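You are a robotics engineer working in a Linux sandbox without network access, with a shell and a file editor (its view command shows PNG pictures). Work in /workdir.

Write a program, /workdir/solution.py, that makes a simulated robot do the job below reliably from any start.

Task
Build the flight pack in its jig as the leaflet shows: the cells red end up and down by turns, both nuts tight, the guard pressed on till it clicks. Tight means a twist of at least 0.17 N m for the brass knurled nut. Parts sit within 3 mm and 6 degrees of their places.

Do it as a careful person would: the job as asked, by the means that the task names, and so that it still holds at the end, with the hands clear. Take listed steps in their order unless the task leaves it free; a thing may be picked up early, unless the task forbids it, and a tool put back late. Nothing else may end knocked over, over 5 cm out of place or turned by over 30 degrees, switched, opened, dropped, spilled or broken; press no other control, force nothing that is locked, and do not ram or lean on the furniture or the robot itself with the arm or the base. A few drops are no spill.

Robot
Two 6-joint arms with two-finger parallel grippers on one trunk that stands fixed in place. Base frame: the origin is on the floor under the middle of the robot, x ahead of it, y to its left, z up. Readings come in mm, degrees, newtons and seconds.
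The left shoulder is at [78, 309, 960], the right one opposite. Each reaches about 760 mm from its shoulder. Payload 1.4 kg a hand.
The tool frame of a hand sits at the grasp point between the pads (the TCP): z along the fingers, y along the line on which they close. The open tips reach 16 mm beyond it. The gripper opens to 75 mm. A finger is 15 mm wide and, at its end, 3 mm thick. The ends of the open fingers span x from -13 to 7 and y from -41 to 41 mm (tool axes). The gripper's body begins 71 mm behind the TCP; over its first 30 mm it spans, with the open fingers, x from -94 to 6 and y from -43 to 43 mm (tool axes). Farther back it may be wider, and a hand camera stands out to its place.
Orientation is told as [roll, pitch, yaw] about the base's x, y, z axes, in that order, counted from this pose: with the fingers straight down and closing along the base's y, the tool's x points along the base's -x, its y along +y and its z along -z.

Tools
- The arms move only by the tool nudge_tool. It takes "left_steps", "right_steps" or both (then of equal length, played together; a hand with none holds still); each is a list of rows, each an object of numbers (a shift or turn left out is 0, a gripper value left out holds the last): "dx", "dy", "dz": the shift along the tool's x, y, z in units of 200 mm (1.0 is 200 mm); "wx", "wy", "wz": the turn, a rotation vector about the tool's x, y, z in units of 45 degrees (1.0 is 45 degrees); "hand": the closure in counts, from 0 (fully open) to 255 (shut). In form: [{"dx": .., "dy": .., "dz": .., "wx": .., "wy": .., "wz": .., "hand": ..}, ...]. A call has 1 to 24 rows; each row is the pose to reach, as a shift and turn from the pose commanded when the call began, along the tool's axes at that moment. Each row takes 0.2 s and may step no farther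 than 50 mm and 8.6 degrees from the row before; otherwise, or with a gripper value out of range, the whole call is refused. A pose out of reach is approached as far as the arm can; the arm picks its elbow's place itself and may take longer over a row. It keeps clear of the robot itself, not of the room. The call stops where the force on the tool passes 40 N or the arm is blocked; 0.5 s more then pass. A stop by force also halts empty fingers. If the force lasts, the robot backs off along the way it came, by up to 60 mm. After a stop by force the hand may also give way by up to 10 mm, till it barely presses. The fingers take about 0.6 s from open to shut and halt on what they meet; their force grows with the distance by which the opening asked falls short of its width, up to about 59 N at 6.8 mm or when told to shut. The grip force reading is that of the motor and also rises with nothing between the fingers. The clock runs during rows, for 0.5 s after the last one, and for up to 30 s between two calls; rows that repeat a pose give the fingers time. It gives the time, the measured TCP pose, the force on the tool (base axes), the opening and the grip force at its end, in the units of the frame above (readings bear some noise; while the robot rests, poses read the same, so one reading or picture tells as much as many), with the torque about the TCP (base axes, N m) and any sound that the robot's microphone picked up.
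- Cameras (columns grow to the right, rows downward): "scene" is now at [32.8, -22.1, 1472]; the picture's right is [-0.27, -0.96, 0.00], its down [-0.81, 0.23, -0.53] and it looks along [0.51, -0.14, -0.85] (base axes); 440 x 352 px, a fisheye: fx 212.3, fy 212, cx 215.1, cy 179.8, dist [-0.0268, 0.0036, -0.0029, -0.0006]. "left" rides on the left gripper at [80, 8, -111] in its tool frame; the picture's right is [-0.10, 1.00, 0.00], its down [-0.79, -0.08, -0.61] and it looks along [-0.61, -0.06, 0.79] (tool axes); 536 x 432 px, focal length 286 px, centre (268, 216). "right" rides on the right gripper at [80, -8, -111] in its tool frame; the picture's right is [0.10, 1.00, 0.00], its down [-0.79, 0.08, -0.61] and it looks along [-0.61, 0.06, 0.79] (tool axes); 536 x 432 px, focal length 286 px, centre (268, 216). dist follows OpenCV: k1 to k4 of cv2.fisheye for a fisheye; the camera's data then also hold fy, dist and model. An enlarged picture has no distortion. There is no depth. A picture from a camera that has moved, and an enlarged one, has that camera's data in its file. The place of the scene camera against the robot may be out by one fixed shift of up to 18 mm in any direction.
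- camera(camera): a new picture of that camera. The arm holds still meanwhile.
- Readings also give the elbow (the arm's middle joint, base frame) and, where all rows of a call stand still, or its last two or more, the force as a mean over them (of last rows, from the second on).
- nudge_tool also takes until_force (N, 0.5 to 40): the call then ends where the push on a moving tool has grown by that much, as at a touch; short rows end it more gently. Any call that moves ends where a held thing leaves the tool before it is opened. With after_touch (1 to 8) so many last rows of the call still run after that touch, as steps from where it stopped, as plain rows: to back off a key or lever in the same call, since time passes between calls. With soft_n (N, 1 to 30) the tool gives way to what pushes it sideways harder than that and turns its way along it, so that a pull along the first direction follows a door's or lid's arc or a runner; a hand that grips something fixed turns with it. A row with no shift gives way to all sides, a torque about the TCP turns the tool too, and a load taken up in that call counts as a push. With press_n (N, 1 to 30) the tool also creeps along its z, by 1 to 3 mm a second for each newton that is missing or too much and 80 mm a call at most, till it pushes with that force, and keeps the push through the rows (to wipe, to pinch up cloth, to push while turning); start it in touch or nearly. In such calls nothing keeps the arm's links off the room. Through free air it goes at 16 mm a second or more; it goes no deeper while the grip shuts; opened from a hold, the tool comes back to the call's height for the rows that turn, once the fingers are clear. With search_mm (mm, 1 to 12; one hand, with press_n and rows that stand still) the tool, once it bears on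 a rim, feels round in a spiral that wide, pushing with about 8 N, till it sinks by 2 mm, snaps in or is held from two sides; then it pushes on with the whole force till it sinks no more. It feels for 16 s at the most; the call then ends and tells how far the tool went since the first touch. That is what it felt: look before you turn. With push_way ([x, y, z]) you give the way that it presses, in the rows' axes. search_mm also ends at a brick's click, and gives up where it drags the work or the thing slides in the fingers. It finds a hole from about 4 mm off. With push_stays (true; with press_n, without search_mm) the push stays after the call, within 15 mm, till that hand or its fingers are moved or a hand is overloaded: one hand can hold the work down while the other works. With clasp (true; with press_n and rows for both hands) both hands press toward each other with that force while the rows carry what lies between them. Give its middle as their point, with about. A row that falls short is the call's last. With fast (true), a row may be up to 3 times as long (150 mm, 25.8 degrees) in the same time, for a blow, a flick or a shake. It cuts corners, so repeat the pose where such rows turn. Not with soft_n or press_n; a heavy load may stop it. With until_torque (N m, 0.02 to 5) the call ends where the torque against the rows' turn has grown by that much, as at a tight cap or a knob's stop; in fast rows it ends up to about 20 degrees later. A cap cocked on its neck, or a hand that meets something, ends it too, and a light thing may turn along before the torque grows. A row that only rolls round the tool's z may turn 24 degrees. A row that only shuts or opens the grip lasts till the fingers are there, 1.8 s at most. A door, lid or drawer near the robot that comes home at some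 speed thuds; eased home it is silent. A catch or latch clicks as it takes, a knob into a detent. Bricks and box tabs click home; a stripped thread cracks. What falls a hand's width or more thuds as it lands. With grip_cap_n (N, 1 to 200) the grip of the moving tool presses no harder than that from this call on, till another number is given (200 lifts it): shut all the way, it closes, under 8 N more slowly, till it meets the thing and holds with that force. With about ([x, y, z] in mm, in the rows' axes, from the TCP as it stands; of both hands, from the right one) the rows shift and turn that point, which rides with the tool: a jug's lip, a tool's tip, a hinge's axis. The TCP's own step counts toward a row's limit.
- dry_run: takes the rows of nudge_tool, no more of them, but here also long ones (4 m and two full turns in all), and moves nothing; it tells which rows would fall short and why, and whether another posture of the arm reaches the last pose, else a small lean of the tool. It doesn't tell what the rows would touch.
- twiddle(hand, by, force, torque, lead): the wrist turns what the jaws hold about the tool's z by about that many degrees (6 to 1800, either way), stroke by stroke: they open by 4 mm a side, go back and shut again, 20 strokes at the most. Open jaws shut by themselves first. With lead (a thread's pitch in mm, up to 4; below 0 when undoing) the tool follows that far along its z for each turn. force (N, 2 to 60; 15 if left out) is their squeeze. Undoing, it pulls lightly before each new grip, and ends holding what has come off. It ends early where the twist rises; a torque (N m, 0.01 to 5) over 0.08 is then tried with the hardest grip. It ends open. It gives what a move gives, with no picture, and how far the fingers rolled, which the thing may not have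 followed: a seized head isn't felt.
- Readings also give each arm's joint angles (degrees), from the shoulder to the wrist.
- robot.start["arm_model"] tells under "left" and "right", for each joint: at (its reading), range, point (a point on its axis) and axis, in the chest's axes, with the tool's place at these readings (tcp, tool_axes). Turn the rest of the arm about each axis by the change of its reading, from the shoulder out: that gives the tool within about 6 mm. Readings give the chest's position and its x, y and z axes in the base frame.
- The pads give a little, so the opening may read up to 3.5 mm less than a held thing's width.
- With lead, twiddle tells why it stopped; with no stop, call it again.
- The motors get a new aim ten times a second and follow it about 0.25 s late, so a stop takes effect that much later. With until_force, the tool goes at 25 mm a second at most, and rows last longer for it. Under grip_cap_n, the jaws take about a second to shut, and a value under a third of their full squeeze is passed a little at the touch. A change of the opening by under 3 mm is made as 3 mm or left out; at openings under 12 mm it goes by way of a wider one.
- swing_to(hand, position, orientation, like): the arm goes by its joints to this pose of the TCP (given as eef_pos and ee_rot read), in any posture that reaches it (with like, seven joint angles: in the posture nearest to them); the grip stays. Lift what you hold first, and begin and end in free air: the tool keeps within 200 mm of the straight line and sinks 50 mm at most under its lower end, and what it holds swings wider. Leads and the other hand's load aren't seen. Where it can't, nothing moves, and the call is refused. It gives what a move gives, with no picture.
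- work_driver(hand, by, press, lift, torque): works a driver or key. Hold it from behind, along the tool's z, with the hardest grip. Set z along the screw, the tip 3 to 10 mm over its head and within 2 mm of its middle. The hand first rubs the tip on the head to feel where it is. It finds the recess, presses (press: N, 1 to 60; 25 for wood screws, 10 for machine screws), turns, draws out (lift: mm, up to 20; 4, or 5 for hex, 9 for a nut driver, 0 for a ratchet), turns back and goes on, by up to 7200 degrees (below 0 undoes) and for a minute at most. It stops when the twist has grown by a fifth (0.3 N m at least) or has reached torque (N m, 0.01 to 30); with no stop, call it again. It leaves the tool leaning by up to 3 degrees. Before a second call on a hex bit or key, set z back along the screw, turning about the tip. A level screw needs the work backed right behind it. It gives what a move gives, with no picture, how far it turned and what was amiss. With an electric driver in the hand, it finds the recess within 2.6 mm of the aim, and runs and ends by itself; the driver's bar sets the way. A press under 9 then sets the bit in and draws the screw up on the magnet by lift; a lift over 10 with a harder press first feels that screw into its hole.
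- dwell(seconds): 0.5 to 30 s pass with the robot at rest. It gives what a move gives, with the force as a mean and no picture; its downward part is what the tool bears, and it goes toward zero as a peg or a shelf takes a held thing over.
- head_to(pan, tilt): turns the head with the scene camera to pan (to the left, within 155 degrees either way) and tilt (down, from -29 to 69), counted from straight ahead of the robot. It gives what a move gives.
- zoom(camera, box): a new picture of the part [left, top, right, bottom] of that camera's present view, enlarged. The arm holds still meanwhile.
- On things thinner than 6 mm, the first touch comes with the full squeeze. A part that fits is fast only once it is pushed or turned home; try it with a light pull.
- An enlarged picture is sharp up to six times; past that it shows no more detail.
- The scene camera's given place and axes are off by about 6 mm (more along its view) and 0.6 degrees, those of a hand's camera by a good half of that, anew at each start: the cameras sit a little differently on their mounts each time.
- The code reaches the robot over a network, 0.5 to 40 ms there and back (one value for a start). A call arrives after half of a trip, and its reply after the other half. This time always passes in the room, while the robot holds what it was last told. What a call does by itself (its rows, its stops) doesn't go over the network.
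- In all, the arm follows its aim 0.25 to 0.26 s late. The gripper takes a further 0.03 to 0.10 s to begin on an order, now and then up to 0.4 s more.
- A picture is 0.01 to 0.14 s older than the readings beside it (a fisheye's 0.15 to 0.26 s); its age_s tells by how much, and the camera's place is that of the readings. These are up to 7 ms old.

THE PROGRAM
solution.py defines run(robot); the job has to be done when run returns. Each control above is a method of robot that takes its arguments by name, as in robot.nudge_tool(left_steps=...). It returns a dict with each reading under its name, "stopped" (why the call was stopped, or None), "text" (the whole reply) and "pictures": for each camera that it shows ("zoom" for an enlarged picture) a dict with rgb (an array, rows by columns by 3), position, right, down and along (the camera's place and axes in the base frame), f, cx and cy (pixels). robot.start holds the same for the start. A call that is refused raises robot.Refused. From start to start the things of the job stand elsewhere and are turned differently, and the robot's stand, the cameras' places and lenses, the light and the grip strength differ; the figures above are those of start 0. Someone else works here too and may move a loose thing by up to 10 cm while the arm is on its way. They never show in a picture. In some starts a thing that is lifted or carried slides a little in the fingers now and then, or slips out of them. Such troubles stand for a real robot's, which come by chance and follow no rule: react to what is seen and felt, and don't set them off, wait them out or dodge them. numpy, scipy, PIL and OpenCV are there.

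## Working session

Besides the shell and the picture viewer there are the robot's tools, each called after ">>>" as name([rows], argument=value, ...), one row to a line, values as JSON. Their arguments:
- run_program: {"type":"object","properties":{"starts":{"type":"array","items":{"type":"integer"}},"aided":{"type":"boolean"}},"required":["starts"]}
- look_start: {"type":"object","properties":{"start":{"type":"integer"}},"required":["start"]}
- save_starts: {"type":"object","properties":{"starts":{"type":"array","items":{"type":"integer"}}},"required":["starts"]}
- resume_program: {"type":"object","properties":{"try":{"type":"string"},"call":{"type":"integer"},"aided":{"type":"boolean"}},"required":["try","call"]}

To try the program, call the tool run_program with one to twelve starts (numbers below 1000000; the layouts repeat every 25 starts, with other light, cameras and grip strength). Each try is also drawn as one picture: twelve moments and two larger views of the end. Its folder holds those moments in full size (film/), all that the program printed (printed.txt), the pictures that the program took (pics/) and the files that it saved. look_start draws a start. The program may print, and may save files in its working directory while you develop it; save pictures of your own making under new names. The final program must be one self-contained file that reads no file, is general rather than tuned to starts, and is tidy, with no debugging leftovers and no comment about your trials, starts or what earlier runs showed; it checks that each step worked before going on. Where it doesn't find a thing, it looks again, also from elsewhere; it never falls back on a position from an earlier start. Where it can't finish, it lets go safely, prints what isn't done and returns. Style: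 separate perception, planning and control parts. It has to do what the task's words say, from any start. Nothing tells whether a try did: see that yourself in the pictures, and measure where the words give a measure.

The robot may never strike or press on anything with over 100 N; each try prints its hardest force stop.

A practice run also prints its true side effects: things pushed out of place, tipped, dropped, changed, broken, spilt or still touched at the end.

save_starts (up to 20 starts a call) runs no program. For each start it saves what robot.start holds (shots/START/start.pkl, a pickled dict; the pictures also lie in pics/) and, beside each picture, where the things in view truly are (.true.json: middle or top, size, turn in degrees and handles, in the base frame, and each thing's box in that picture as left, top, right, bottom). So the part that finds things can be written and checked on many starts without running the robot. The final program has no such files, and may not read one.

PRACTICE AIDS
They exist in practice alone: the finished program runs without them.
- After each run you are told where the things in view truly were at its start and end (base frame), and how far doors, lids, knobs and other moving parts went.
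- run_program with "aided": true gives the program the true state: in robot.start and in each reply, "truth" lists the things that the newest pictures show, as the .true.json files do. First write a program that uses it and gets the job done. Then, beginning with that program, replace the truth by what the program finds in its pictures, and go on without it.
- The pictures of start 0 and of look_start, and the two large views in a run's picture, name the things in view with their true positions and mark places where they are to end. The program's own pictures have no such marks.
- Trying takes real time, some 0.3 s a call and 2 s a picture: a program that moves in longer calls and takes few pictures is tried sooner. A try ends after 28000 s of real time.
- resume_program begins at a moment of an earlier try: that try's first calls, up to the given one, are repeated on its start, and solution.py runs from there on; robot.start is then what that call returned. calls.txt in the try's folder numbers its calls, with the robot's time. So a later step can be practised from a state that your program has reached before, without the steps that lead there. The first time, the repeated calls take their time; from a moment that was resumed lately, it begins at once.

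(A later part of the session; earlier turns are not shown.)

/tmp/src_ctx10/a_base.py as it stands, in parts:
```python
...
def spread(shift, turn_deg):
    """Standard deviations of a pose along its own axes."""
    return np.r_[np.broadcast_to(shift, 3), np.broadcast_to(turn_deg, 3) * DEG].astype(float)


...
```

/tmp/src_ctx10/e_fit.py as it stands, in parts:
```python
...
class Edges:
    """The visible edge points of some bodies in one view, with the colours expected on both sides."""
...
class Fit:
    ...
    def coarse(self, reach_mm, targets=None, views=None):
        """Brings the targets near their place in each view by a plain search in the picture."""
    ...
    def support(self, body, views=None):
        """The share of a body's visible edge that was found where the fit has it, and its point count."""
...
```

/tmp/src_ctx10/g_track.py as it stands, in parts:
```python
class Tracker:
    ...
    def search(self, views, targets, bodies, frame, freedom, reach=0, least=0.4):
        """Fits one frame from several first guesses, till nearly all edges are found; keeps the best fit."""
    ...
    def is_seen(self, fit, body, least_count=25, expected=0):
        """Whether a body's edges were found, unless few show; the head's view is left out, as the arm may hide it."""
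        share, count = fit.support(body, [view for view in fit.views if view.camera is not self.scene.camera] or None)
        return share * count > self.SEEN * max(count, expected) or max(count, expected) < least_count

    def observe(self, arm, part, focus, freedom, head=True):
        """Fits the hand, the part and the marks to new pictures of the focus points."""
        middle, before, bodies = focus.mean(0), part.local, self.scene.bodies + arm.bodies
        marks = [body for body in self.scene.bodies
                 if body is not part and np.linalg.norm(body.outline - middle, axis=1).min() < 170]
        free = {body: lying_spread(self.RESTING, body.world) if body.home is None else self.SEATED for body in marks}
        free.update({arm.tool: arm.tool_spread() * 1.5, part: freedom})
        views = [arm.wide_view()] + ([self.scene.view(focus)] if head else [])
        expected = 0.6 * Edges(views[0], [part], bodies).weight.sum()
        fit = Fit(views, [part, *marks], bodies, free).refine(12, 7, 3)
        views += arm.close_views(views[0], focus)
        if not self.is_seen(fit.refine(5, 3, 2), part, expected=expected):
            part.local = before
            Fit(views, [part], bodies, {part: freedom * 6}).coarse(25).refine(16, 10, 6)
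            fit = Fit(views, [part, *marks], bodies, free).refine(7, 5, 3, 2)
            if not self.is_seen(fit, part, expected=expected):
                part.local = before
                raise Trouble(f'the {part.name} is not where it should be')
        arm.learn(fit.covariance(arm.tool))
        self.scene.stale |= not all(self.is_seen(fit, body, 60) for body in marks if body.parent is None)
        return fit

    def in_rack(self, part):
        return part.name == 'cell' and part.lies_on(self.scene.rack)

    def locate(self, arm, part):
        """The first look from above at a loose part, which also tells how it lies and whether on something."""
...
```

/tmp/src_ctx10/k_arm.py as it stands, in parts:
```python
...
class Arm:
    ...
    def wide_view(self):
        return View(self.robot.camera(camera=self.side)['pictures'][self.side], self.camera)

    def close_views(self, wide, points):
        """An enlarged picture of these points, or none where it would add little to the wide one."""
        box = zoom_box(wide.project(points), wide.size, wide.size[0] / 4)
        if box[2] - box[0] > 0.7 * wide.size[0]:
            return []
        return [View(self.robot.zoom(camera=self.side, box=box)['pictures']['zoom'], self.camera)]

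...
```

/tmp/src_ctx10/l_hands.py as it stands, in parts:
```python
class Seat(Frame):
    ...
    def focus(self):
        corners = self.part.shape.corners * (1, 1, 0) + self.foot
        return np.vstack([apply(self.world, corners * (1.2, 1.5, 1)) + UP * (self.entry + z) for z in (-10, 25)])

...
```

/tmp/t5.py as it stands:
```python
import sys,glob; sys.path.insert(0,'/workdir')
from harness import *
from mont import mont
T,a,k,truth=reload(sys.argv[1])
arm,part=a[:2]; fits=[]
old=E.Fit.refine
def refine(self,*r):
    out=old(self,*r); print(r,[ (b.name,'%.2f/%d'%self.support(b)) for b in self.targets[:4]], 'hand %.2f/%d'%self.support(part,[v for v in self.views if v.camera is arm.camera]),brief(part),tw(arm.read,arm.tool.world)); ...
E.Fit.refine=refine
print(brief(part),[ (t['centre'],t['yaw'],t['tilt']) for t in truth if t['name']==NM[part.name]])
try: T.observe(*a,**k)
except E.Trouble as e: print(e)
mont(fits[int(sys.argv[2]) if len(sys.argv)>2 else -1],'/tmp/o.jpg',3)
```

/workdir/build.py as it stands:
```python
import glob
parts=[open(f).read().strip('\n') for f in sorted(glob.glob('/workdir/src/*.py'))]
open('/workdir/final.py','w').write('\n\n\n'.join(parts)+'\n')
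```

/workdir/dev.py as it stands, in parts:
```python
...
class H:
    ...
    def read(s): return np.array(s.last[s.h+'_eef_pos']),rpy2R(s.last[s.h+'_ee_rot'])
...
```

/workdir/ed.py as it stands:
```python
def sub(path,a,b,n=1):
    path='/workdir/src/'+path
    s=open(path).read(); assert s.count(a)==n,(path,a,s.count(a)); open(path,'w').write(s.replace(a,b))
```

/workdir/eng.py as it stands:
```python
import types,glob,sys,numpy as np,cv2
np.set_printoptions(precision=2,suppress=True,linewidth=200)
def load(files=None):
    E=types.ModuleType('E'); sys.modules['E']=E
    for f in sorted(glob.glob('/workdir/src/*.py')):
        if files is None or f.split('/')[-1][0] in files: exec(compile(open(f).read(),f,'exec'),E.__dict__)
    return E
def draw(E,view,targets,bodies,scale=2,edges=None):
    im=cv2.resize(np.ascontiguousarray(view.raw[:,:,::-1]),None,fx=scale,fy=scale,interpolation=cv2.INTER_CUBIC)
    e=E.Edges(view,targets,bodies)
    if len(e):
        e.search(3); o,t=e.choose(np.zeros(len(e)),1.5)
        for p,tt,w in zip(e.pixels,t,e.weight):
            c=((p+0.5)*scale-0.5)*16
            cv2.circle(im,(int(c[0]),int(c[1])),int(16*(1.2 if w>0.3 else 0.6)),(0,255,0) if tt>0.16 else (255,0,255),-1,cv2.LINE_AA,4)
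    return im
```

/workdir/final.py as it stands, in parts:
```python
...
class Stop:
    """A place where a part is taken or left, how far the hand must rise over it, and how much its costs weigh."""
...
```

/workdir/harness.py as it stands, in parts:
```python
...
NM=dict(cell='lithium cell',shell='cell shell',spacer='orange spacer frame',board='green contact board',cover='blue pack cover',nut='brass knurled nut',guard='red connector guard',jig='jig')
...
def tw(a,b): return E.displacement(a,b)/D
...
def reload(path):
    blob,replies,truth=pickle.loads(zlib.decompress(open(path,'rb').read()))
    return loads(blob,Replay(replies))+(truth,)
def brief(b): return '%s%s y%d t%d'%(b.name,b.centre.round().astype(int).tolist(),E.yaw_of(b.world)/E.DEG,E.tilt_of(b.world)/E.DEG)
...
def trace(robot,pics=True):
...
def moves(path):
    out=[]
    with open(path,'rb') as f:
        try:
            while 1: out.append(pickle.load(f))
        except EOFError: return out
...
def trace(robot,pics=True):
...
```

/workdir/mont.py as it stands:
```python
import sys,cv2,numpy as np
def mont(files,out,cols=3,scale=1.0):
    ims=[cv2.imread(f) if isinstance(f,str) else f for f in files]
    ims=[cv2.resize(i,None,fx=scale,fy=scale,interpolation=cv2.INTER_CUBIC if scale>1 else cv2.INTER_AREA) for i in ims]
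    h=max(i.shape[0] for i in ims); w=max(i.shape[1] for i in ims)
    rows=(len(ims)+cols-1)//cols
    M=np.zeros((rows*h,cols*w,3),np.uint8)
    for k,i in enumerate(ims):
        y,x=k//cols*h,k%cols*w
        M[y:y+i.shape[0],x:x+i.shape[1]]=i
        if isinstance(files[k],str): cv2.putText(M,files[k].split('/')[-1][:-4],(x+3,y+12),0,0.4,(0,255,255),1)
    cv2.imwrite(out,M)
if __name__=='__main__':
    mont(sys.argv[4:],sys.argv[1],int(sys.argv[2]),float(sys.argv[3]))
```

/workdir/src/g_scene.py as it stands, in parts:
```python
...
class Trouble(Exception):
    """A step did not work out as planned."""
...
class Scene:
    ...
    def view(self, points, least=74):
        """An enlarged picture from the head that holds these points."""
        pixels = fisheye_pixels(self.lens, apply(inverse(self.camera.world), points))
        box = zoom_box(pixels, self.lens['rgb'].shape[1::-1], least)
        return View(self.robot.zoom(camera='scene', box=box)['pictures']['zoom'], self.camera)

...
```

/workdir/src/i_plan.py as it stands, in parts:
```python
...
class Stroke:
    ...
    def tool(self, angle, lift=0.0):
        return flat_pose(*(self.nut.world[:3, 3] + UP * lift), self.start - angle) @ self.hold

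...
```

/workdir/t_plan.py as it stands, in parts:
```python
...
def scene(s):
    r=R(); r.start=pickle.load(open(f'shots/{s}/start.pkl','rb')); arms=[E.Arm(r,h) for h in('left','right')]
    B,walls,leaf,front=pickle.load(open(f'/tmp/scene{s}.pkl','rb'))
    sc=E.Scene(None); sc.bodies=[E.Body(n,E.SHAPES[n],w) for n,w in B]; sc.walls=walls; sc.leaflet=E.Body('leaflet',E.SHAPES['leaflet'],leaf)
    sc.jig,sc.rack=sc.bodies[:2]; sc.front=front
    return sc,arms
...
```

View /tmp/m.jpg

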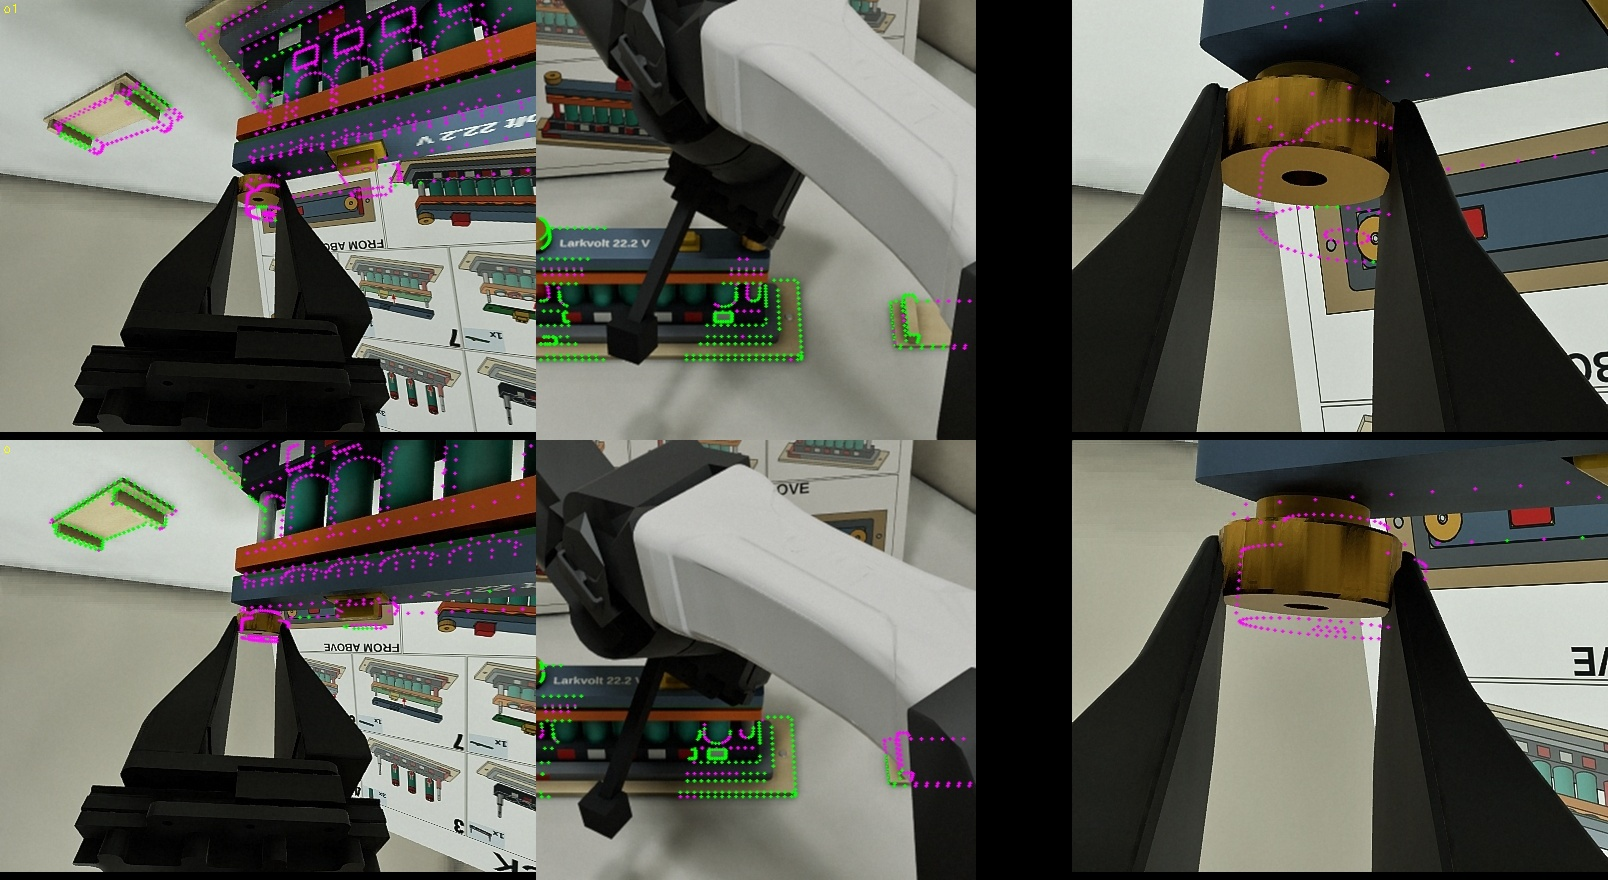

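```bash
cd /workdir; python3 - <<'E'
from ed import sub
sub('g_track.py','''        middle, before, bodies = focus.mean(0), part.local, self.scene.bodies + arm.bodies
''','''        middle, bodies = focus.mean(0), self.scene.bodies + arm.bodies
''')
sub('g_track.py','''        views = [arm.wide_view()] + ([self.scene.view(focus)] if head else [])
        expected = 0.6 * Edges(views[0], [part], bodies).weight.sum()
        fit = Fit(views, [part, *marks], bodies, free).refine(12, 7, 3)
        views += arm.close_views(views[0], focus)
        if not self.is_seen(fit.refine(5, 3, 2), part, expected=expected):
            part.local = before
            Fit(views, [part], bodies, {part: freedom * 6}).coarse(25).refine(16, 10, 6)
            fit = Fit(views, [part, *marks], bodies, free).refine(7, 5, 3, 2)
            if not self.is_seen(fit, part, expected=expected):
                part.local = before
                raise Trouble(f'the {part.name} is not where it should be')
        arm.learn''','''        views = [arm.wide_view()] + ([self.scene.view(focus)] if head else [])
        before = {frame: frame.local for frame in free}
        expected = 0.6 * Edges(views[0], [part], bodies).weight.sum()
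        fit = Fit(views, [part, *marks], bodies, free).refine(12, 7, 3)
        views += arm.close_views(views[0], focus)
        fit.refine(5, 3, 2)
        suspects = [part, arm.tool]
        while not self.is_seen(fit, part, expected=expected):
            for frame, frame.local in before.items():
                pass
            if not suspects:
                raise Trouble(f'the {part.name} is not where it should be')
            if suspects.pop(0) is part:
                Fit(views, [part], bodies, {part: freedom * 6}).coarse(25).refine(16, 10, 6)
            else:
                with suppress(Trouble):
                    self.search(views[:1], [part, *marks], bodies, arm.tool, spread(6, 1.5), 25, 0.55)
            fit = Fit(views, [part, *marks], bodies, free).refine(7, 5, 3, 2)
        arm.learn''')
sub('g_track.py','''            for frame, frame.local in before.items():
                pass
''','''            for frame, local in before.items():
                frame.local = local
''')
E
for f in 1048 1079; do python3 /tmp/t5.py runs/044_start40/obse$f.pkl | tail -4; done; ls runs/04[2-4]*/obse*.pkl | wc -l; grep -c 'observe.*RAISED' runs/04[0-4]*/trace.txt
```

```text
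(16, 10, 6) [('nut', '0.14/67')] hand 0.14/67 nut[562, -39, 827] y-66 t0 [ -3.6 -19.7 -18.2  -7.1   6.0   1.9]
(7, 5, 3, 2) [('nut', '0.04/130'), ('jig', '0.76/189'), ('stand', '0.50/112'), ('shell', '0.24/301')] hand 0.04/130 nut[563, -39, 834] y-66 t0 [ -3.4 -19.7 -16.9  -7.3   6.0   1.9]
(16, 10, 6, 3, 2) [('nut', '0.78/68'), ('jig', '0.98/46'), ('stand', '0.99/74'), ('shell', '0.78/159')] hand 0.78/68 nut[563, -39, 835] y-66 t0 [  0.9 -15.2  -9.3  -6.2   3.8   1.8]
(7, 5, 3, 2) [('nut', '0.82/146'), ('jig', '0.98/183'), ('stand', '0.92/111'), ('shell', '0.77/236')] hand 0.82/140 nut[563, -39, 835] y-66 t0 [  1.4 -15.8  -9.2  -6.1   4.0   1.8]
(16, 10, 6, 3, 2) [('nut', '0.80/56'), ('jig', '1.00/13'), ('stand', '0.99/78'), ('shell', '0.73/76')] hand 0.80/56 nut[562, -39, 834] y-66 t0 [  5.5 -14.9  -7.7  -6.7   4.1   1.4]
(16, 10, 6, 3, 2) [('nut', '0.80/56'), ('jig', '1.00/13'), ('stand', '0.99/78'), ('shell', '0.73/76')] hand 0.80/56 nut[562, -39, 834] y-66 t0 [  5.5 -14.9  -7.7  -6.7   4.1   1.4]
(16, 10, 6, 3, 2) [('nut', '0.80/56'), ('jig', '1.00/13'), ('stand', '0.99/78'), ('shell', '0.73/76')] hand 0.80/56 nut[562, -39, 834] y-66 t0 [  5.5 -14.9  -7.7  -6.7   4.1   1.4]
(7, 5, 3, 2) [('nut', '0.68/136'), ('jig', '0.91/102'), ('stand', '0.71/115'), ('shell', '0.73/171')] hand 0.68/136 nut[563, -39, 834] y-66 t0 [  6.1 -14.7  -7.6  -6.7   4.3   1.3]
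83
runs/040_start0/trace.txt:0
runs/040_start3/trace.txt:0
runs/040_start5/trace.txt:0
runs/040_start7/trace.txt:0
runs/041_start10/trace.txt:0
runs/041_start17/trace.txt:0
runs/041_start19/trace.txt:1
runs/041_start6/trace.txt:4
runs/042_start1/trace.txt:0
runs/042_start13/trace.txt:0
runs/042_start14/trace.txt:0
runs/042_start8/trace.txt:10
runs/043_start34/trace.txt:2
runs/043_start36/trace.txt:0
runs/043_start37/trace.txt:1
runs/043_start40/trace.txt:9
runs/044_start33/trace.txt:0
runs/044_start40/trace.txt:2
runs/044_start41/trace.txt:0
runs/044_start43/trace.txt:5
```

```bash
cd /workdir; python3 - <<'E'
from harness import *
for n,name,k,r,note in moves('runs/044_start40/moves.pkl'):
    if 1000<n<1048 or 1068<n<1080:
        print(n,name,len(k.get('right_steps',[])),{a:b for a,b in k.items() if 'steps' not in a},np.array(r['right_eef_pos']),'F',np.array(r['right_contact_force']),'T',r['right_ft_torque'],r['right_width'],np.array(r['right_joint angles']))
E
sed -n 365,392p runs/044_start40/trace.txt | cut -c1-200
```

```text
1001 nudge_tool 1 {'grip_cap_n': 30.0} [562.3 -36.0 863.7] F [0.3 0.5 0.2] T [-0.07, 0.03, 0.0] 21.8 [ 21.4  62.0   0.0  40.5  57.8  55.3 -61.3]
1002 nudge_tool 18 {'until_torque': 0.27} [562.4 -15.2 872.5] F [-3.0 -3.3 -0.1] T [-0.07, -0.04, 0.08] 21.8 [ 34.5  60.5   0.0  41.2  56.3 120.6  67.7]
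1003 nudge_tool 1 {'grip_cap_n': 200} [560.1 -16.3 868.5] F [-2.1 -2.6 -0.2] T [0.04, 0.02, 0.02] 43.7 [ 34.5  60.9   0.0  41.0  57.1 120.7  68.3]
1004 nudge_tool 24 {} [564.4 -35.4 867.5] F [-5.4 -1.1 -0.8] T [0.0, -0.01, -0.04] 43.7 [ 21.5  59.9   0.0  43.8  54.3  56.3 -58.1]
1005 nudge_tool 9 {} [564.3 -34.9 868.6] F [3.5 0.7 0.7] T [0.01, 0.02, 0.02] 43.7 [ 21.4  62.0   0.0  39.5  58.2  55.5 -61.0]
1006 nudge_tool 1 {'grip_cap_n': 30.0} [561.6 -36.1 860.2] F [-1.9  0.6 -0.4] T [0.05, -0.03, -0.01] 21.8 [ 21.4  61.9   0.0  41.3  57.1  55.5 -61.0]
1007 nudge_tool 18 {'until_torque': 0.27} [560.4 -15.3 867.7] F [-3.1 -3.8 -1.6] T [0.04, -0.01, 0.06] 21.8 [ 34.4  60.5   0.0  41.9  56.1 120.0  67.8]
1011 nudge_tool 1 {'grip_cap_n': 200} [555.7 -19.1 857.7] F [-2.2 -2.0 -0.3] T [0.03, 0.05, 0.01] 43.9 [ 34.5  62.0   0.0  40.9  58.0 120.5  68.5]
1012 nudge_tool 24 {} [561.6 -35.5 865.4] F [-4.9 -1.8 -1.1] T [0.0, -0.03, -0.03] 43.9 [ 21.5  60.5   0.0  43.1  55.7  55.9 -59.6]
1013 nudge_tool 8 {} [564.0 -33.3 874.5] F [-4.7 -1.0  0.0] T [0.04, -0.02, -0.02] 43.9 [ 21.5  60.7   0.0  40.8  57.2  55.2 -60.9]
1014 nudge_tool 9 {} [563.8 -34.9 869.2] F [1.7 0.7 0.2] T [-0.01, 0.01, -0.01] 43.9 [ 21.4  61.7   0.0  39.9  58.0  55.5 -60.9]
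1015 nudge_tool 1 {'grip_cap_n': 30.0} [562.7 -34.6 868.7] F [ 3.2 -0.2  3.7] T [-0.05, 0.03, 0.01] 21.2 [ 21.5  61.4   0.0  40.5  57.7  55.4 -60.9]
1016 nudge_tool 18 {'until_torque': 0.27} [563.7 -14.6 878.4] F [-4.0 -3.4  0.8] T [-0.01, -0.05, 0.05] 20.3 [ 34.7  60.4   0.0  40.3  56.9 121.5  67.8]
1017 nudge_tool 1 {'grip_cap_n': 200} [558.9 -17.8 865.6] F [2.0 0.6 0.2] T [-0.01, 0.05, 0.01] 44.3 [ 34.7  61.3   0.0  40.9  57.5 121.5  68.4]
1018 nudge_tool 24 {} [562.7 -36.8 861.7] F [-4.4 -1.1 -1.1] T [0.0, -0.01, -0.03] 44.3 [ 21.4  61.0   0.0  42.8  55.7  55.9 -59.7]
1019 nudge_tool 8 {} [561.9 -35.2 867.9] F [0.6 0.4 0.9] T [0.0, -0.01, -0.03] 44.3 [ 21.4  61.3   0.0  40.9  57.7  55.4 -61.2]
1020 nudge_tool 1 {'grip_cap_n': 30.0} [561.7 -35.3 867.9] F [-2.8 -0.4  0.9] T [0.01, 0.02, -0.04] 21.3 [ 21.4  61.1   0.0  41.2  57.5  55.4 -61.2]
1021 nudge_tool 18 {'until_torque': 0.27} [560.5 -16.5 873.1] F [-3.2 -2.8  0.6] T [-0.15, 0.02, 0.04] 21.3 [ 34.7  59.9   0.0  42.2  56.1 121.3  67.2]
1022 nudge_tool 1 {'grip_cap_n': 200} [561.0 -15.8 867.0] F [-2.1 -2.2  0.1] T [-0.01, 0.04, 0.03] 44.3 [ 34.7  61.7   0.0  39.8  57.7 121.3  68.5]
1023 nudge_tool 24 {} [564.2 -36.3 860.3] F [-4.2 -0.7 -1.0] T [-0.01, -0.04, -0.02] 44.3 [ 21.4  60.2   0.0  44.8  53.2  56.3 -57.9]
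1024 nudge_tool 9 {} [563.4 -34.4 866.8] F [2.1 0.0 0.8] T [-0.02, 0.03, 0.03] 44.3 [ 21.5  61.7   0.0  40.5  57.5  55.4 -61.2]
1025 nudge_tool 1 {'grip_cap_n': 30.0} [562.1 -35.3 863.0] F [ 4.2 -0.2  2.9] T [-0.06, 0.13, 0.02] 21.8 [ 21.4  61.9   0.0  40.8  57.4  55.4 -61.2]
1026 nudge_tool 18 {'until_torque': 0.27} [561.1 -15.8 868.7] F [-3.6 -3.1  0.6] T [-0.07, 0.06, 0.05] 22.0 [ 34.7  60.5   0.0  41.9  55.9 121.1  67.3]
1030 nudge_tool 1 {'grip_cap_n': 200} [559.6 -16.8 865.1] F [-3.5 -4.2  0.3] T [0.03, 0.01, 0.04] 43.9 [ 34.7  61.2   0.0  41.2  56.9 121.2  68.1]
1031 nudge_tool 24 {} [561.6 -37.8 857.0] F [-5.9 -1.0 -1.2] T [-0.03, -0.04, -0.05] 43.9 [ 21.3  61.3   0.0  43.2  55.6  55.8 -59.9]
1032 nudge_tool 8 {} [564.6 -34.9 867.1] F [ 0.4 -0.5 -0.2] T [-0.01, 0.03, 0.04] 43.9 [ 21.4  61.7   0.0  40.3  57.5  55.4 -61.1]
1033 nudge_tool 1 {'grip_cap_n': 30.0} [563.9 -35.4 866.6] F [-0.1 -0.3  0.6] T [0.01, -0.04, -0.01] 21.7 [ 21.4  61.7   0.0  40.4  57.5  55.4 -61.1]
1034 nudge_tool 18 {'until_torque': 0.27} [564.3 -14.8 876.2] F [-4.3 -3.0  2.5] T [-0.06, -0.03, 0.05] 21.6 [ 34.6  60.7   0.0  40.2  56.7 121.3  67.5]
1035 nudge_tool 1 {'grip_cap_n': 200} [557.9 -18.9 863.3] F [-3.0 -2.9  0.4] T [-0.04, 0.0, 0.03] 43.6 [ 34.6  61.4   0.0  41.1  57.6 121.4  68.3]
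1036 nudge_tool 24 {} [561.7 -37.4 856.9] F [-5.5 -1.8  0.1] T [-0.02, -0.03, -0.07] 43.6 [ 21.3  61.3   0.0  43.4  55.3  55.7 -59.9]
1037 nudge_tool 8 {} [564.0 -35.2 866.1] F [-4.0 -1.0 -0.3] T [0.02, -0.03, 0.01] 43.6 [ 21.3  61.7   0.0  40.7  57.2  55.2 -61.3]
1038 nudge_tool 1 {'grip_cap_n': 30.0} [562.7 -35.9 862.5] F [1.3 0.7 0.6] T [-0.01, 0.0, -0.01] 20.5 [ 21.3  62.0   0.0  40.7  57.4  55.2 -61.3]
1039 nudge_tool 18 {'until_torque': 0.27} [560.0 -15.7 867.4] F [-3.3 -2.4  1.1] T [-0.07, 0.04, 0.06] 20.5 [ 34.5  60.5   0.0  42.1  56.0 120.5  67.3]
1040 nudge_tool 1 {'grip_cap_n': 200} [557.2 -17.5 860.7] F [-3.8 -3.3 -0.4] T [0.02, 0.04, 0.02] 44.5 [ 34.6  61.1   0.0  42.1  56.8 120.6  68.3]
1041 nudge_tool 24 {} [562.5 -37.5 858.1] F [-6.4 -1.5 -0.3] T [0.0, -0.06, -0.01] 44.5 [ 21.3  60.7   0.0  44.2  54.5  55.8 -59.6]
1042 nudge_tool 8 {} [563.1 -35.8 860.5] F [ 2.5  0.4 -0.1] T [0.01, 0.02, -0.01] 44.5 [ 21.4  62.5   0.0  40.1  57.7  55.4 -61.2]
1043 nudge_tool 5 {} [564.8 -35.7 867.2] F [-0.9  0.2  0.3] T [-0.01, 0.01, 0.03] 44.5 [ 21.3  62.2   0.0  39.3  58.2  55.2 -61.2]
1044 nudge_tool 1 {'grip_cap_n': 30.0} [562.7 -36.7 860.4] F [2.6 0.6 0.0] T [0.02, -0.03, 0.04] 21.3 [ 21.3  62.6   0.0  40.0  57.9  55.4 -61.2]
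1045 nudge_tool 18 {'until_torque': 0.27} [556.4 -19.6 856.4] F [-3.4 -4.2 -1.9] T [-0.05, -0.06, 0.05] 20.7 [ 34.6  61.6   0.0  42.1  57.0 121.2  68.2]
1070 nudge_tool 1 {'grip_cap_n': 30.0} [560.1 -43.9 860.1] F [ 2.3 -0.4 -0.8] T [-0.02, -0.02, 0.01] 21.2 [ 16.5  59.5   0.0  51.0  50.2  39.1 -68.7]
1071 nudge_tool 19 {'until_torque': 0.27} [552.7 -18.5 856.9] F [-2.8 -3.7  0.2] T [-0.06, -0.04, 0.04] 20.5 [ 39.0  59.7   0.0  49.9  51.2 136.7  74.9]
1072 nudge_tool 1 {'grip_cap_n': 200} [554.0 -17.5 858.8] F [-2.0 -3.6  0.7] T [0.01, 0.02, -0.01] 43.6 [ 39.0  60.0   0.0  49.0  51.8 136.7  75.7]
1073 nudge_tool 24 {} [557.0 -44.1 874.0] F [-3.0 -0.8 -0.2] T [0.01, -0.03, -0.03] 43.6 [ 18.1  43.9   0.0  80.1  16.6  48.4 -40.8]
1074 nudge_tool 15 {} [560.1 -42.9 863.1] F [1.8 0.2 0.9] T [-0.04, 0.0, -0.01] 43.6 [ 16.6  59.5   0.0  50.4  50.9  39.0 -68.9]
1075 nudge_tool 1 {'grip_cap_n': 30.0} [559.9 -43.4 861.1] F [ 3.3 -0.2  0.3] T [0.0, 0.03, 0.02] 20.7 [ 16.6  59.6   0.0  50.8  50.5  39.0 -68.9]
1076 nudge_tool 19 {'until_torque': 0.27} [551.0 -19.6 855.3] F [-3.2 -3.4  0.0] T [-0.08, -0.05, 0.03] 20.5 [ 39.0  59.2   0.0  51.1  50.7 136.6  75.0]
bring [932-938 t1157]  [-1.9 -3.4 8.0 -0.9 0.5 -0.0] F [-1.7 0.8 -0.5]
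observe [938-941 t1157] nut sup 0.79/162 tool [0.4 0.6 -0.6 0.1 0.0 0.1] part [-0.2 -0.1 0.1 -0.1 0.0 0.0] worst 0.70/48 spacer
observe [942-945 t1160] nut sup 0.83/157 tool [-0.1 0.1 -0.4 -0.0 0.1 0.0] part [0.0 -0.0 0.0 0.1 0.1 0.0] worst 0.68/43 spacer
observe [946-949 t1162] nut sup 0.81/150 tool [0.1 -0.4 0.1 -0.0 0.0 -0.0] part [-0.0 0.0 0.0 0.0 -0.0 -0.0] worst 0.68/42 spacer
align [938-949 t1162] [-0.1 0.0 0.0 -0.1 0.0 0.0] h 2.6
swing [949-950 t1165]  [-0.8 -0.7 2.0 -0.6 0.3 0.2] F [-3.0 1.9 -0.1]
observe [950-953 t1165] nut sup 0.79/158 tool [0.2 -0.4 1.0 -0.1 -0.0 -0.0] part [-0.1 -0.0 0.0 -0.0 0.0 -0.0] worst 0.66/51 spacer
engage [938-953 t1165]  [-0.5 -0.6 3.1 -0.7 0.2 0.1] F [-3.0 1.9 -0.1]
lower [953-953 t1165] True [-0.5 -0.6 3.1 -0.7 0.2 0.1] F [-3.0 1.9 -0.1]
observe [954-957 t1166] nut sup 0.74/147 tool [-0.7 0.6 -1.5 0.0 0.2 0.0] part [-0.0 0.0 0.0 0.1 -0.1 0.0] worst 0.64/44 spacer
slide_home [953-957 t1166] True [-0.1 -0.3 -0.4 0.0 -0.0 0.1] F [3.1 -3.5 1.2]
observe [960-963 t1172] nut sup 0.85/246 tool [-0.1 0.1 -0.4 0.1 -0.0 0.1] part [0.2 0.9 0.4 -0.1 0.1 -0.0] worst 0.66/83 cover
observe [967-970 t1189] nut sup 0.86/215 tool [-5.5 -4.4 -4.0 -0.4 -0.1 0.2] part [0.0 0.0 -0.4 0.0 0.0 0.0] worst 0.67/57 spacer
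observe [974-977 t1197] nut sup 0.83/205 tool [-0.2 0.6 0.1 -0.2 -0.1 -0.1] part [-0.0 -0.0 -0.1 -0.0 0.0 -0.0] worst 0.64/63 spacer
wind [977-982 t1212] 124/124 NoneType h 3.96 back [2.0 0.8 9.7] T[561, -39, 838] y22 t0
observe [989-992 t1227] nut sup 0.90/203 tool [-2.9 -4.4 -8.3 -0.7 1.7 0.0] part [0.0 -0.0 -0.1 0.0 0.0 -0.0] worst 0.63/51 spacer
wind [982-995 t1237] 123/124 NoneType h 3.57 back [-1.2 -1.0 -2.2] T[561, -39, 837] y-102 t0
wind [995-1000 t1251] 124/124 NoneType h 3.29 back [-0.5 -1.0 -2.4] T[560, -39, 837] y128 t0
wind [1000-1005 t1266] 124/124 NoneType h 3.02 back [0.4 0.0 2.2] T[561, -39, 837] y3 t0
observe [1007-1010 t1272] nut sup 0.88/153 tool [-0.8 -1.3 -3.4 -0.2 0.5 -0.1] part [0.0 -0.0 0.0 0.0 0.0 0.0] worst 0.58/61 spacer
wind [1005-1013 t1281] 124/124 NoneType h 2.78 back [1.2 1.8 7.9] T[561, -39, 836] y-121 t0
wind [1013-1019 t1298] 124/124 NoneType h 2.50 back [-1.1 -0.3 2.0] T[561, -39, 836] y123 t0
wind [1019-1024 t1312] 123/124 NoneType h 2.22 back [0.4 0.5 1.0] T[562, -39, 836] y-2 t0
observe [1026-1029 t1318] nut sup 0.84/170 tool [0.1 -0.4 0.1 0.0 0.0 -0.0] part [0.0 -0.0 -0.1 0.0 0.0 -0.0] worst 0.58/57 spacer
wind [1024-1032 t1327] 124/124 NoneType h 1.87 back [0.9 0.4 1.9] T[561, -39, 836] y-127 t0
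wind [1032-1037 t1342] 124/124 NoneType h 1.60 back [0.4 0.2 1.1] T[561, -39, 835] y110 t0
wind [1037-1042 t1356] 124/124 NoneType h 1.32 back [-0.6 -0.5 -3.9] T[562, -39, 835] y-13 t0
observe [1045-1048] RAISED Trouble('the nut is not where it should be')
```

```bash
cd /workdir; cat > /tmp/t10.py <<'E'
import sys,glob; sys.path.insert(0,'/workdir')
from harness import *
import re
for run in sys.argv[1:]:
  tr=open(run+'/trace.txt').read()
  for n in re.findall(r'observe \[\d+-(\d+)\] RAISED',tr):
    p='%s/obse%04d.pkl'%(run,int(n))
    try: T,a,k,truth=reload(p)
    except Exception as e: print(p,'load',repr(e)[:50]); continue
    arm,part=a[:2]; t0=time.time(); w=arm.tool.world
    try: fit=T.observe(*a,**k); res='OK %.2f/%d'%fit.support(part)
    except E.Trouble as e: res='raised'
    except IndexError: res='ran out'
    c=[t for t in truth or [] if t['name']==NM[part.name]]
    t=min(c,key=lambda t:np.linalg.norm(t['centre']-part.centre)) if c else None
    print(p,res,brief(part),t and (t['centre'],t['tilt']),tw(w,arm.tool.world),'%.0fs'%(time.time()-t0))
E
(python3 /tmp/t10.py runs/041_start19 runs/041_start6 runs/042_start8 runs/043_start34 runs/043_start37 runs/044_start43 > /tmp/t10.out 2>&1 &) ; ls /tmp/scene*.pkl | wc -l; timeout 550 python3 t_plan.py 18 15 12 9 v | grep -v 'nut\|guard\|board\|spacer\|cover\|shell'; cat /tmp/t10.out
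```

```text
21
start 18 [556.0 -41.0]
   cell [509.0 143.0] 90 -> l 3.7 (l-29 y-130 rm21 op18) (l-29 y89 rm7 op18) x0 0.4s
   cell [565.0 142.0] 90 -> l 3.1 (l34 y19 rm26 op18) (l34 y-30 rm16 op12) x0 0.1s
   cell [509.0 195.0] 90 -> l 4.4 (l39 y19 rm41 op18) (l39 y-30 rm14 op12) x0 0.1s
   cell [509.0 247.0] 90 -> l 8.4 (l-34 y-120 rm21 op18) (l-34 y89 rm5 op18) x0 0.4s
   cell [565.0 194.0] 90 VIA [473.0  90.0] l 8.8 (l-15 y99 rm15 op18) (l-15 y-125 rm23 op18) x0 2.6s
   cell [473.0  90.0] -136 -> r 5.5 (l35 y44 rm23 op18) (l34 y79 rm14 op18) x0 0.4s
   cell [565.0 246.0] 90 VIA [394.0 -76.0] l 5.5 (l19 y0 rm21 op18) (l20 y-33 rm22 op18) x0 1.9s
   cell [394.0 -76.0] 56 -> r 2.2 (l-25 y116 rm26 op18) (l-25 y-90 rm14 op18) x0 0.1s
   legs 17 strokes [('left', 125, 45), ('right', 135, 30)] 11s
start 15 [551.0  45.0]
   cell [502.0 228.0] 90 -> l 1.6 (l-24 y90 rm26 op18) (l-24 y90 rm16 op18) x0 0.4s
   cell [501.0 280.0] 90 -> l 1.3 (l29 y-89 rm23 op18) (l30 y-29 rm22 op12) x0 0.1s
   cell [558.0 229.0] 90 -> l 2.0 (l29 y-69 rm21 op18) (l30 y-29 rm17 op12) x0 0.1s
   cell [501.0 332.0] 90 -> l 4.0 (l34 y-79 rm25 op18) (l35 y-79 rm17 op18) x0 0.6s
   cell [557.0 281.0] 90 -> l 5.4 (l34 y-69 rm22 op18) (l35 y-79 rm14 op18) x0 0.3s
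   cell [557.0 333.0] 90 -> l 8.4 (l34 y-59 rm23 op18) (l35 y-69 rm13 op18) x0 0.1s
   legs 16 strokes [('right', 120, 40), ('left', 140, 25)] 7s
start 12 [526.0 -72.0]
   cell [480.0 112.0] 90 -> r 2.1 (l35 y39 rm18 op18) (l34 y59 rm24 op18) x0 0.3s
   cell [536.0 111.0] 90 -> l 2.7 (l34 y-70 rm26 op18) (l34 y-30 rm17 op12) x0 0.1s
   cell [480.0 164.0] 90 -> r 3.6 (l40 y49 rm14 op18) (l39 y-30 rm28 op12) x0 0.1s
   cell [536.0 163.0] 90 -> l 7.5 (l34 y-70 rm27 op18) (l34 y-70 rm15 op18) x0 0.4s
   cell [536.0 215.0] 90 VIA [425.0  31.0] l 5.2 (l-5 y-110 rm19 op18) (l-5 y54 rm23 op18) x0 1.9s
   cell [425.0  31.0] -106 -> r 2.2 (l25 y44 rm29 op18) (l25 y79 rm18 op18) x0 0.3s
   cell [480.0 216.0] 90 -> r 7.2 (l50 y49 rm13 op18) (l50 y89 rm24 op18) x0 0.1s
   legs 15 strokes [('left', 135, 45), ('right', 170, 10)] 6s
start 9 [515.0  75.0]
   cell [465.0 310.0] 91 -> l 0.3 (l-14 y110 rm21 op18) (l-14 y90 rm16 op18) x0 0.2s
   cell [522.0 258.0] 91 -> l 0.5 (l19 y-69 rm25 op18) (l20 y-29 rm22 op12) x0 0.1s
   cell [466.0 258.0] 91 -> l 0.8 (l24 y-69 rm36 op18) (l25 y-29 rm23 op12) x0 0.1s
   cell [521.0 310.0] 91 -> l 1.2 (l19 y-69 rm25 op18) (l19 y-89 rm18 op18) x0 0.5s
   cell [521.0 362.0] 91 -> l 2.1 (l19 y-69 rm23 op18) (l20 y-79 rm15 op18) x0 0.6s
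   cell [465.0 362.0] 91 -> l 2.8 (l29 y-69 rm33 op18) (l30 y-79 rm18 op18) x0 0.2s
   legs 14 strokes [('left', 125, 35), ('left', 170, 5)] 5s
```

```bash
sleep 120; cat /tmp/t10.out; pgrep -f t10.py
```

```text
runs/041_start19/obse1063.pkl OK 0.42/206 nut[613, -219, 747] y0 t0 ([627.0, -220.0, 746.0], 180) [-0.3 -0.4  2.1 -0.2 -1.9 -0.4] 2s
runs/041_start6/obse0720.pkl OK 0.83/294 cover[575, -233, 745] y-76 t0 ([579.0, -227.0, 745.0], 0) [ 0.2  2.0 -1.2  0.2  0.2  0.0] 0s
runs/041_start6/obse1085.pkl OK 0.37/157 nut[522, -81, 831] y-136 t0 ([527.0, -75.0, 834.0], 179) [ 0.5 -0.9 -0.1  0.3  0.4  0.1] 1s
runs/041_start6/obse1146.pkl OK 0.44/151 nut[523, -81, 830] y-136 t0 ([527.0, -75.0, 834.0], 178) [ 0.5 -1.0 -0.0  0.3  0.4 -0.1] 1s
runs/041_start6/obse1175.pkl OK 0.48/143 nut[523, -81, 830] y-136 t0 ([527.0, -75.0, 833.0], 180) [ 0.0 -1.1  0.3  0.4  0.1 -0.1] 1s
runs/042_start8/obse0125.pkl raised shell[389, 591, 787] y-16 t0 ([520.0, -22.0, 757.0], 90) [0.0 0.0 0.0 0.0 0.0 0.0] 4s
runs/042_start8/obse0165.pkl raised shell[400, 596, 787] y-16 t0 ([520.0, -22.0, 757.0], 90) [0.0 0.0 0.0 0.0 0.0 0.0] 4s
runs/042_start8/obse0205.pkl raised shell[394, 585, 787] y-16 t0 ([520.0, -22.0, 757.0], 90) [0.0 0.0 0.0 0.0 0.0 0.0] 4s
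runs/042_start8/obse0246.pkl raised shell[396, 589, 787] y-16 t0 ([520.0, -22.0, 757.0], 90) [0.0 0.0 0.0 0.0 0.0 0.0] 4s
runs/042_start8/obse0286.pkl raised shell[388, 580, 787] y163 t0 ([520.0, -22.0, 757.0], 90) [0.0 0.0 0.0 0.0 0.0 0.0] 4s
runs/042_start8/obse0326.pkl raised shell[385, 585, 787] y-16 t0 ([520.0, -22.0, 757.0], 90) [0.0 0.0 0.0 0.0 0.0 0.0] 4s
runs/042_start8/obse0365.pkl raised shell[399, 586, 787] y-16 t0 ([520.0, -22.0, 757.0], 90) [0.0 0.0 0.0 0.0 0.0 0.0] 4s
runs/042_start8/obse0405.pkl raised shell[404, 593, 787] y-16 t0 ([520.0, -22.0, 757.0], 90) [0.0 0.0 0.0 0.0 0.0 0.0] 4s
runs/042_start8/obse0445.pkl raised shell[394, 587, 787] y-16 t0 ([520.0, -22.0, 757.0], 90) [0.0 0.0 0.0 0.0 0.0 0.0] 4s
runs/042_start8/obse0485.pkl raised shell[400, 587, 787] y163 t0 ([520.0, -22.0, 757.0], 90) [0.0 0.0 0.0 0.0 0.0 0.0] 4s
runs/043_start34/obse0286.pkl OK 0.32/25 cell[528, 115, 783] y90 t179 ([526.0, 124.0, 782.0], 0) [-0.2 -0.2  0.2 -0.1  0.0  0.0] 0s
runs/043_start34/obse0291.pkl raised cell[529, 114, 813] y89 t179 ([526.0, 103.0, 813.0], 180) [0.0 0.0 0.0 0.0 0.0 0.0] 5s
runs/043_start37/obse0931.pkl OK 0.54/114 nut[405, 89, 746] y0 t0 ([407.0, 96.0, 746.0], 0) [ 1.1 -0.4 -1.6 -0.1  0.1  0.3] 0s
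runs/044_start43/obse1078.pkl raised cell[570, -59, 842] y0 t3 ([554.0, -52.0, 852.0], 175) [0.0 0.0 0.0 0.0 0.0 0.0] 5s
runs/044_start43/obse1087.pkl raised cell[486, -28, 795] y3 t1 ([471.0, -25.0, 803.0], 174) [0.0 0.0 0.0 0.0 0.0 0.0] 7s
runs/044_start43/obse1104.pkl raised cell[486, -26, 773] y3 t0 ([474.0, -21.0, 772.0], 180) [0.0 0.0 0.0 0.0 0.0 0.0] 7s
runs/044_start43/obse1338.pkl raised cell[481, 31, 773] y0 t0 ([467.0, 30.0, 776.0], 0) [0.0 0.0 0.0 0.0 0.0 0.0] 6s
runs/044_start43/obse1601.pkl raised spacer[574, -37, 806] y89 t1 ([558.0, -36.0, 758.0], 9) [0.0 0.0 0.0 0.0 0.0 0.0] 6s
```

```bash
cd /workdir
python3 build.py; python3 -m pyflakes final.py 2>/dev/null | head; awk 'length>120' final.py | head
```

```text
(no output)
```

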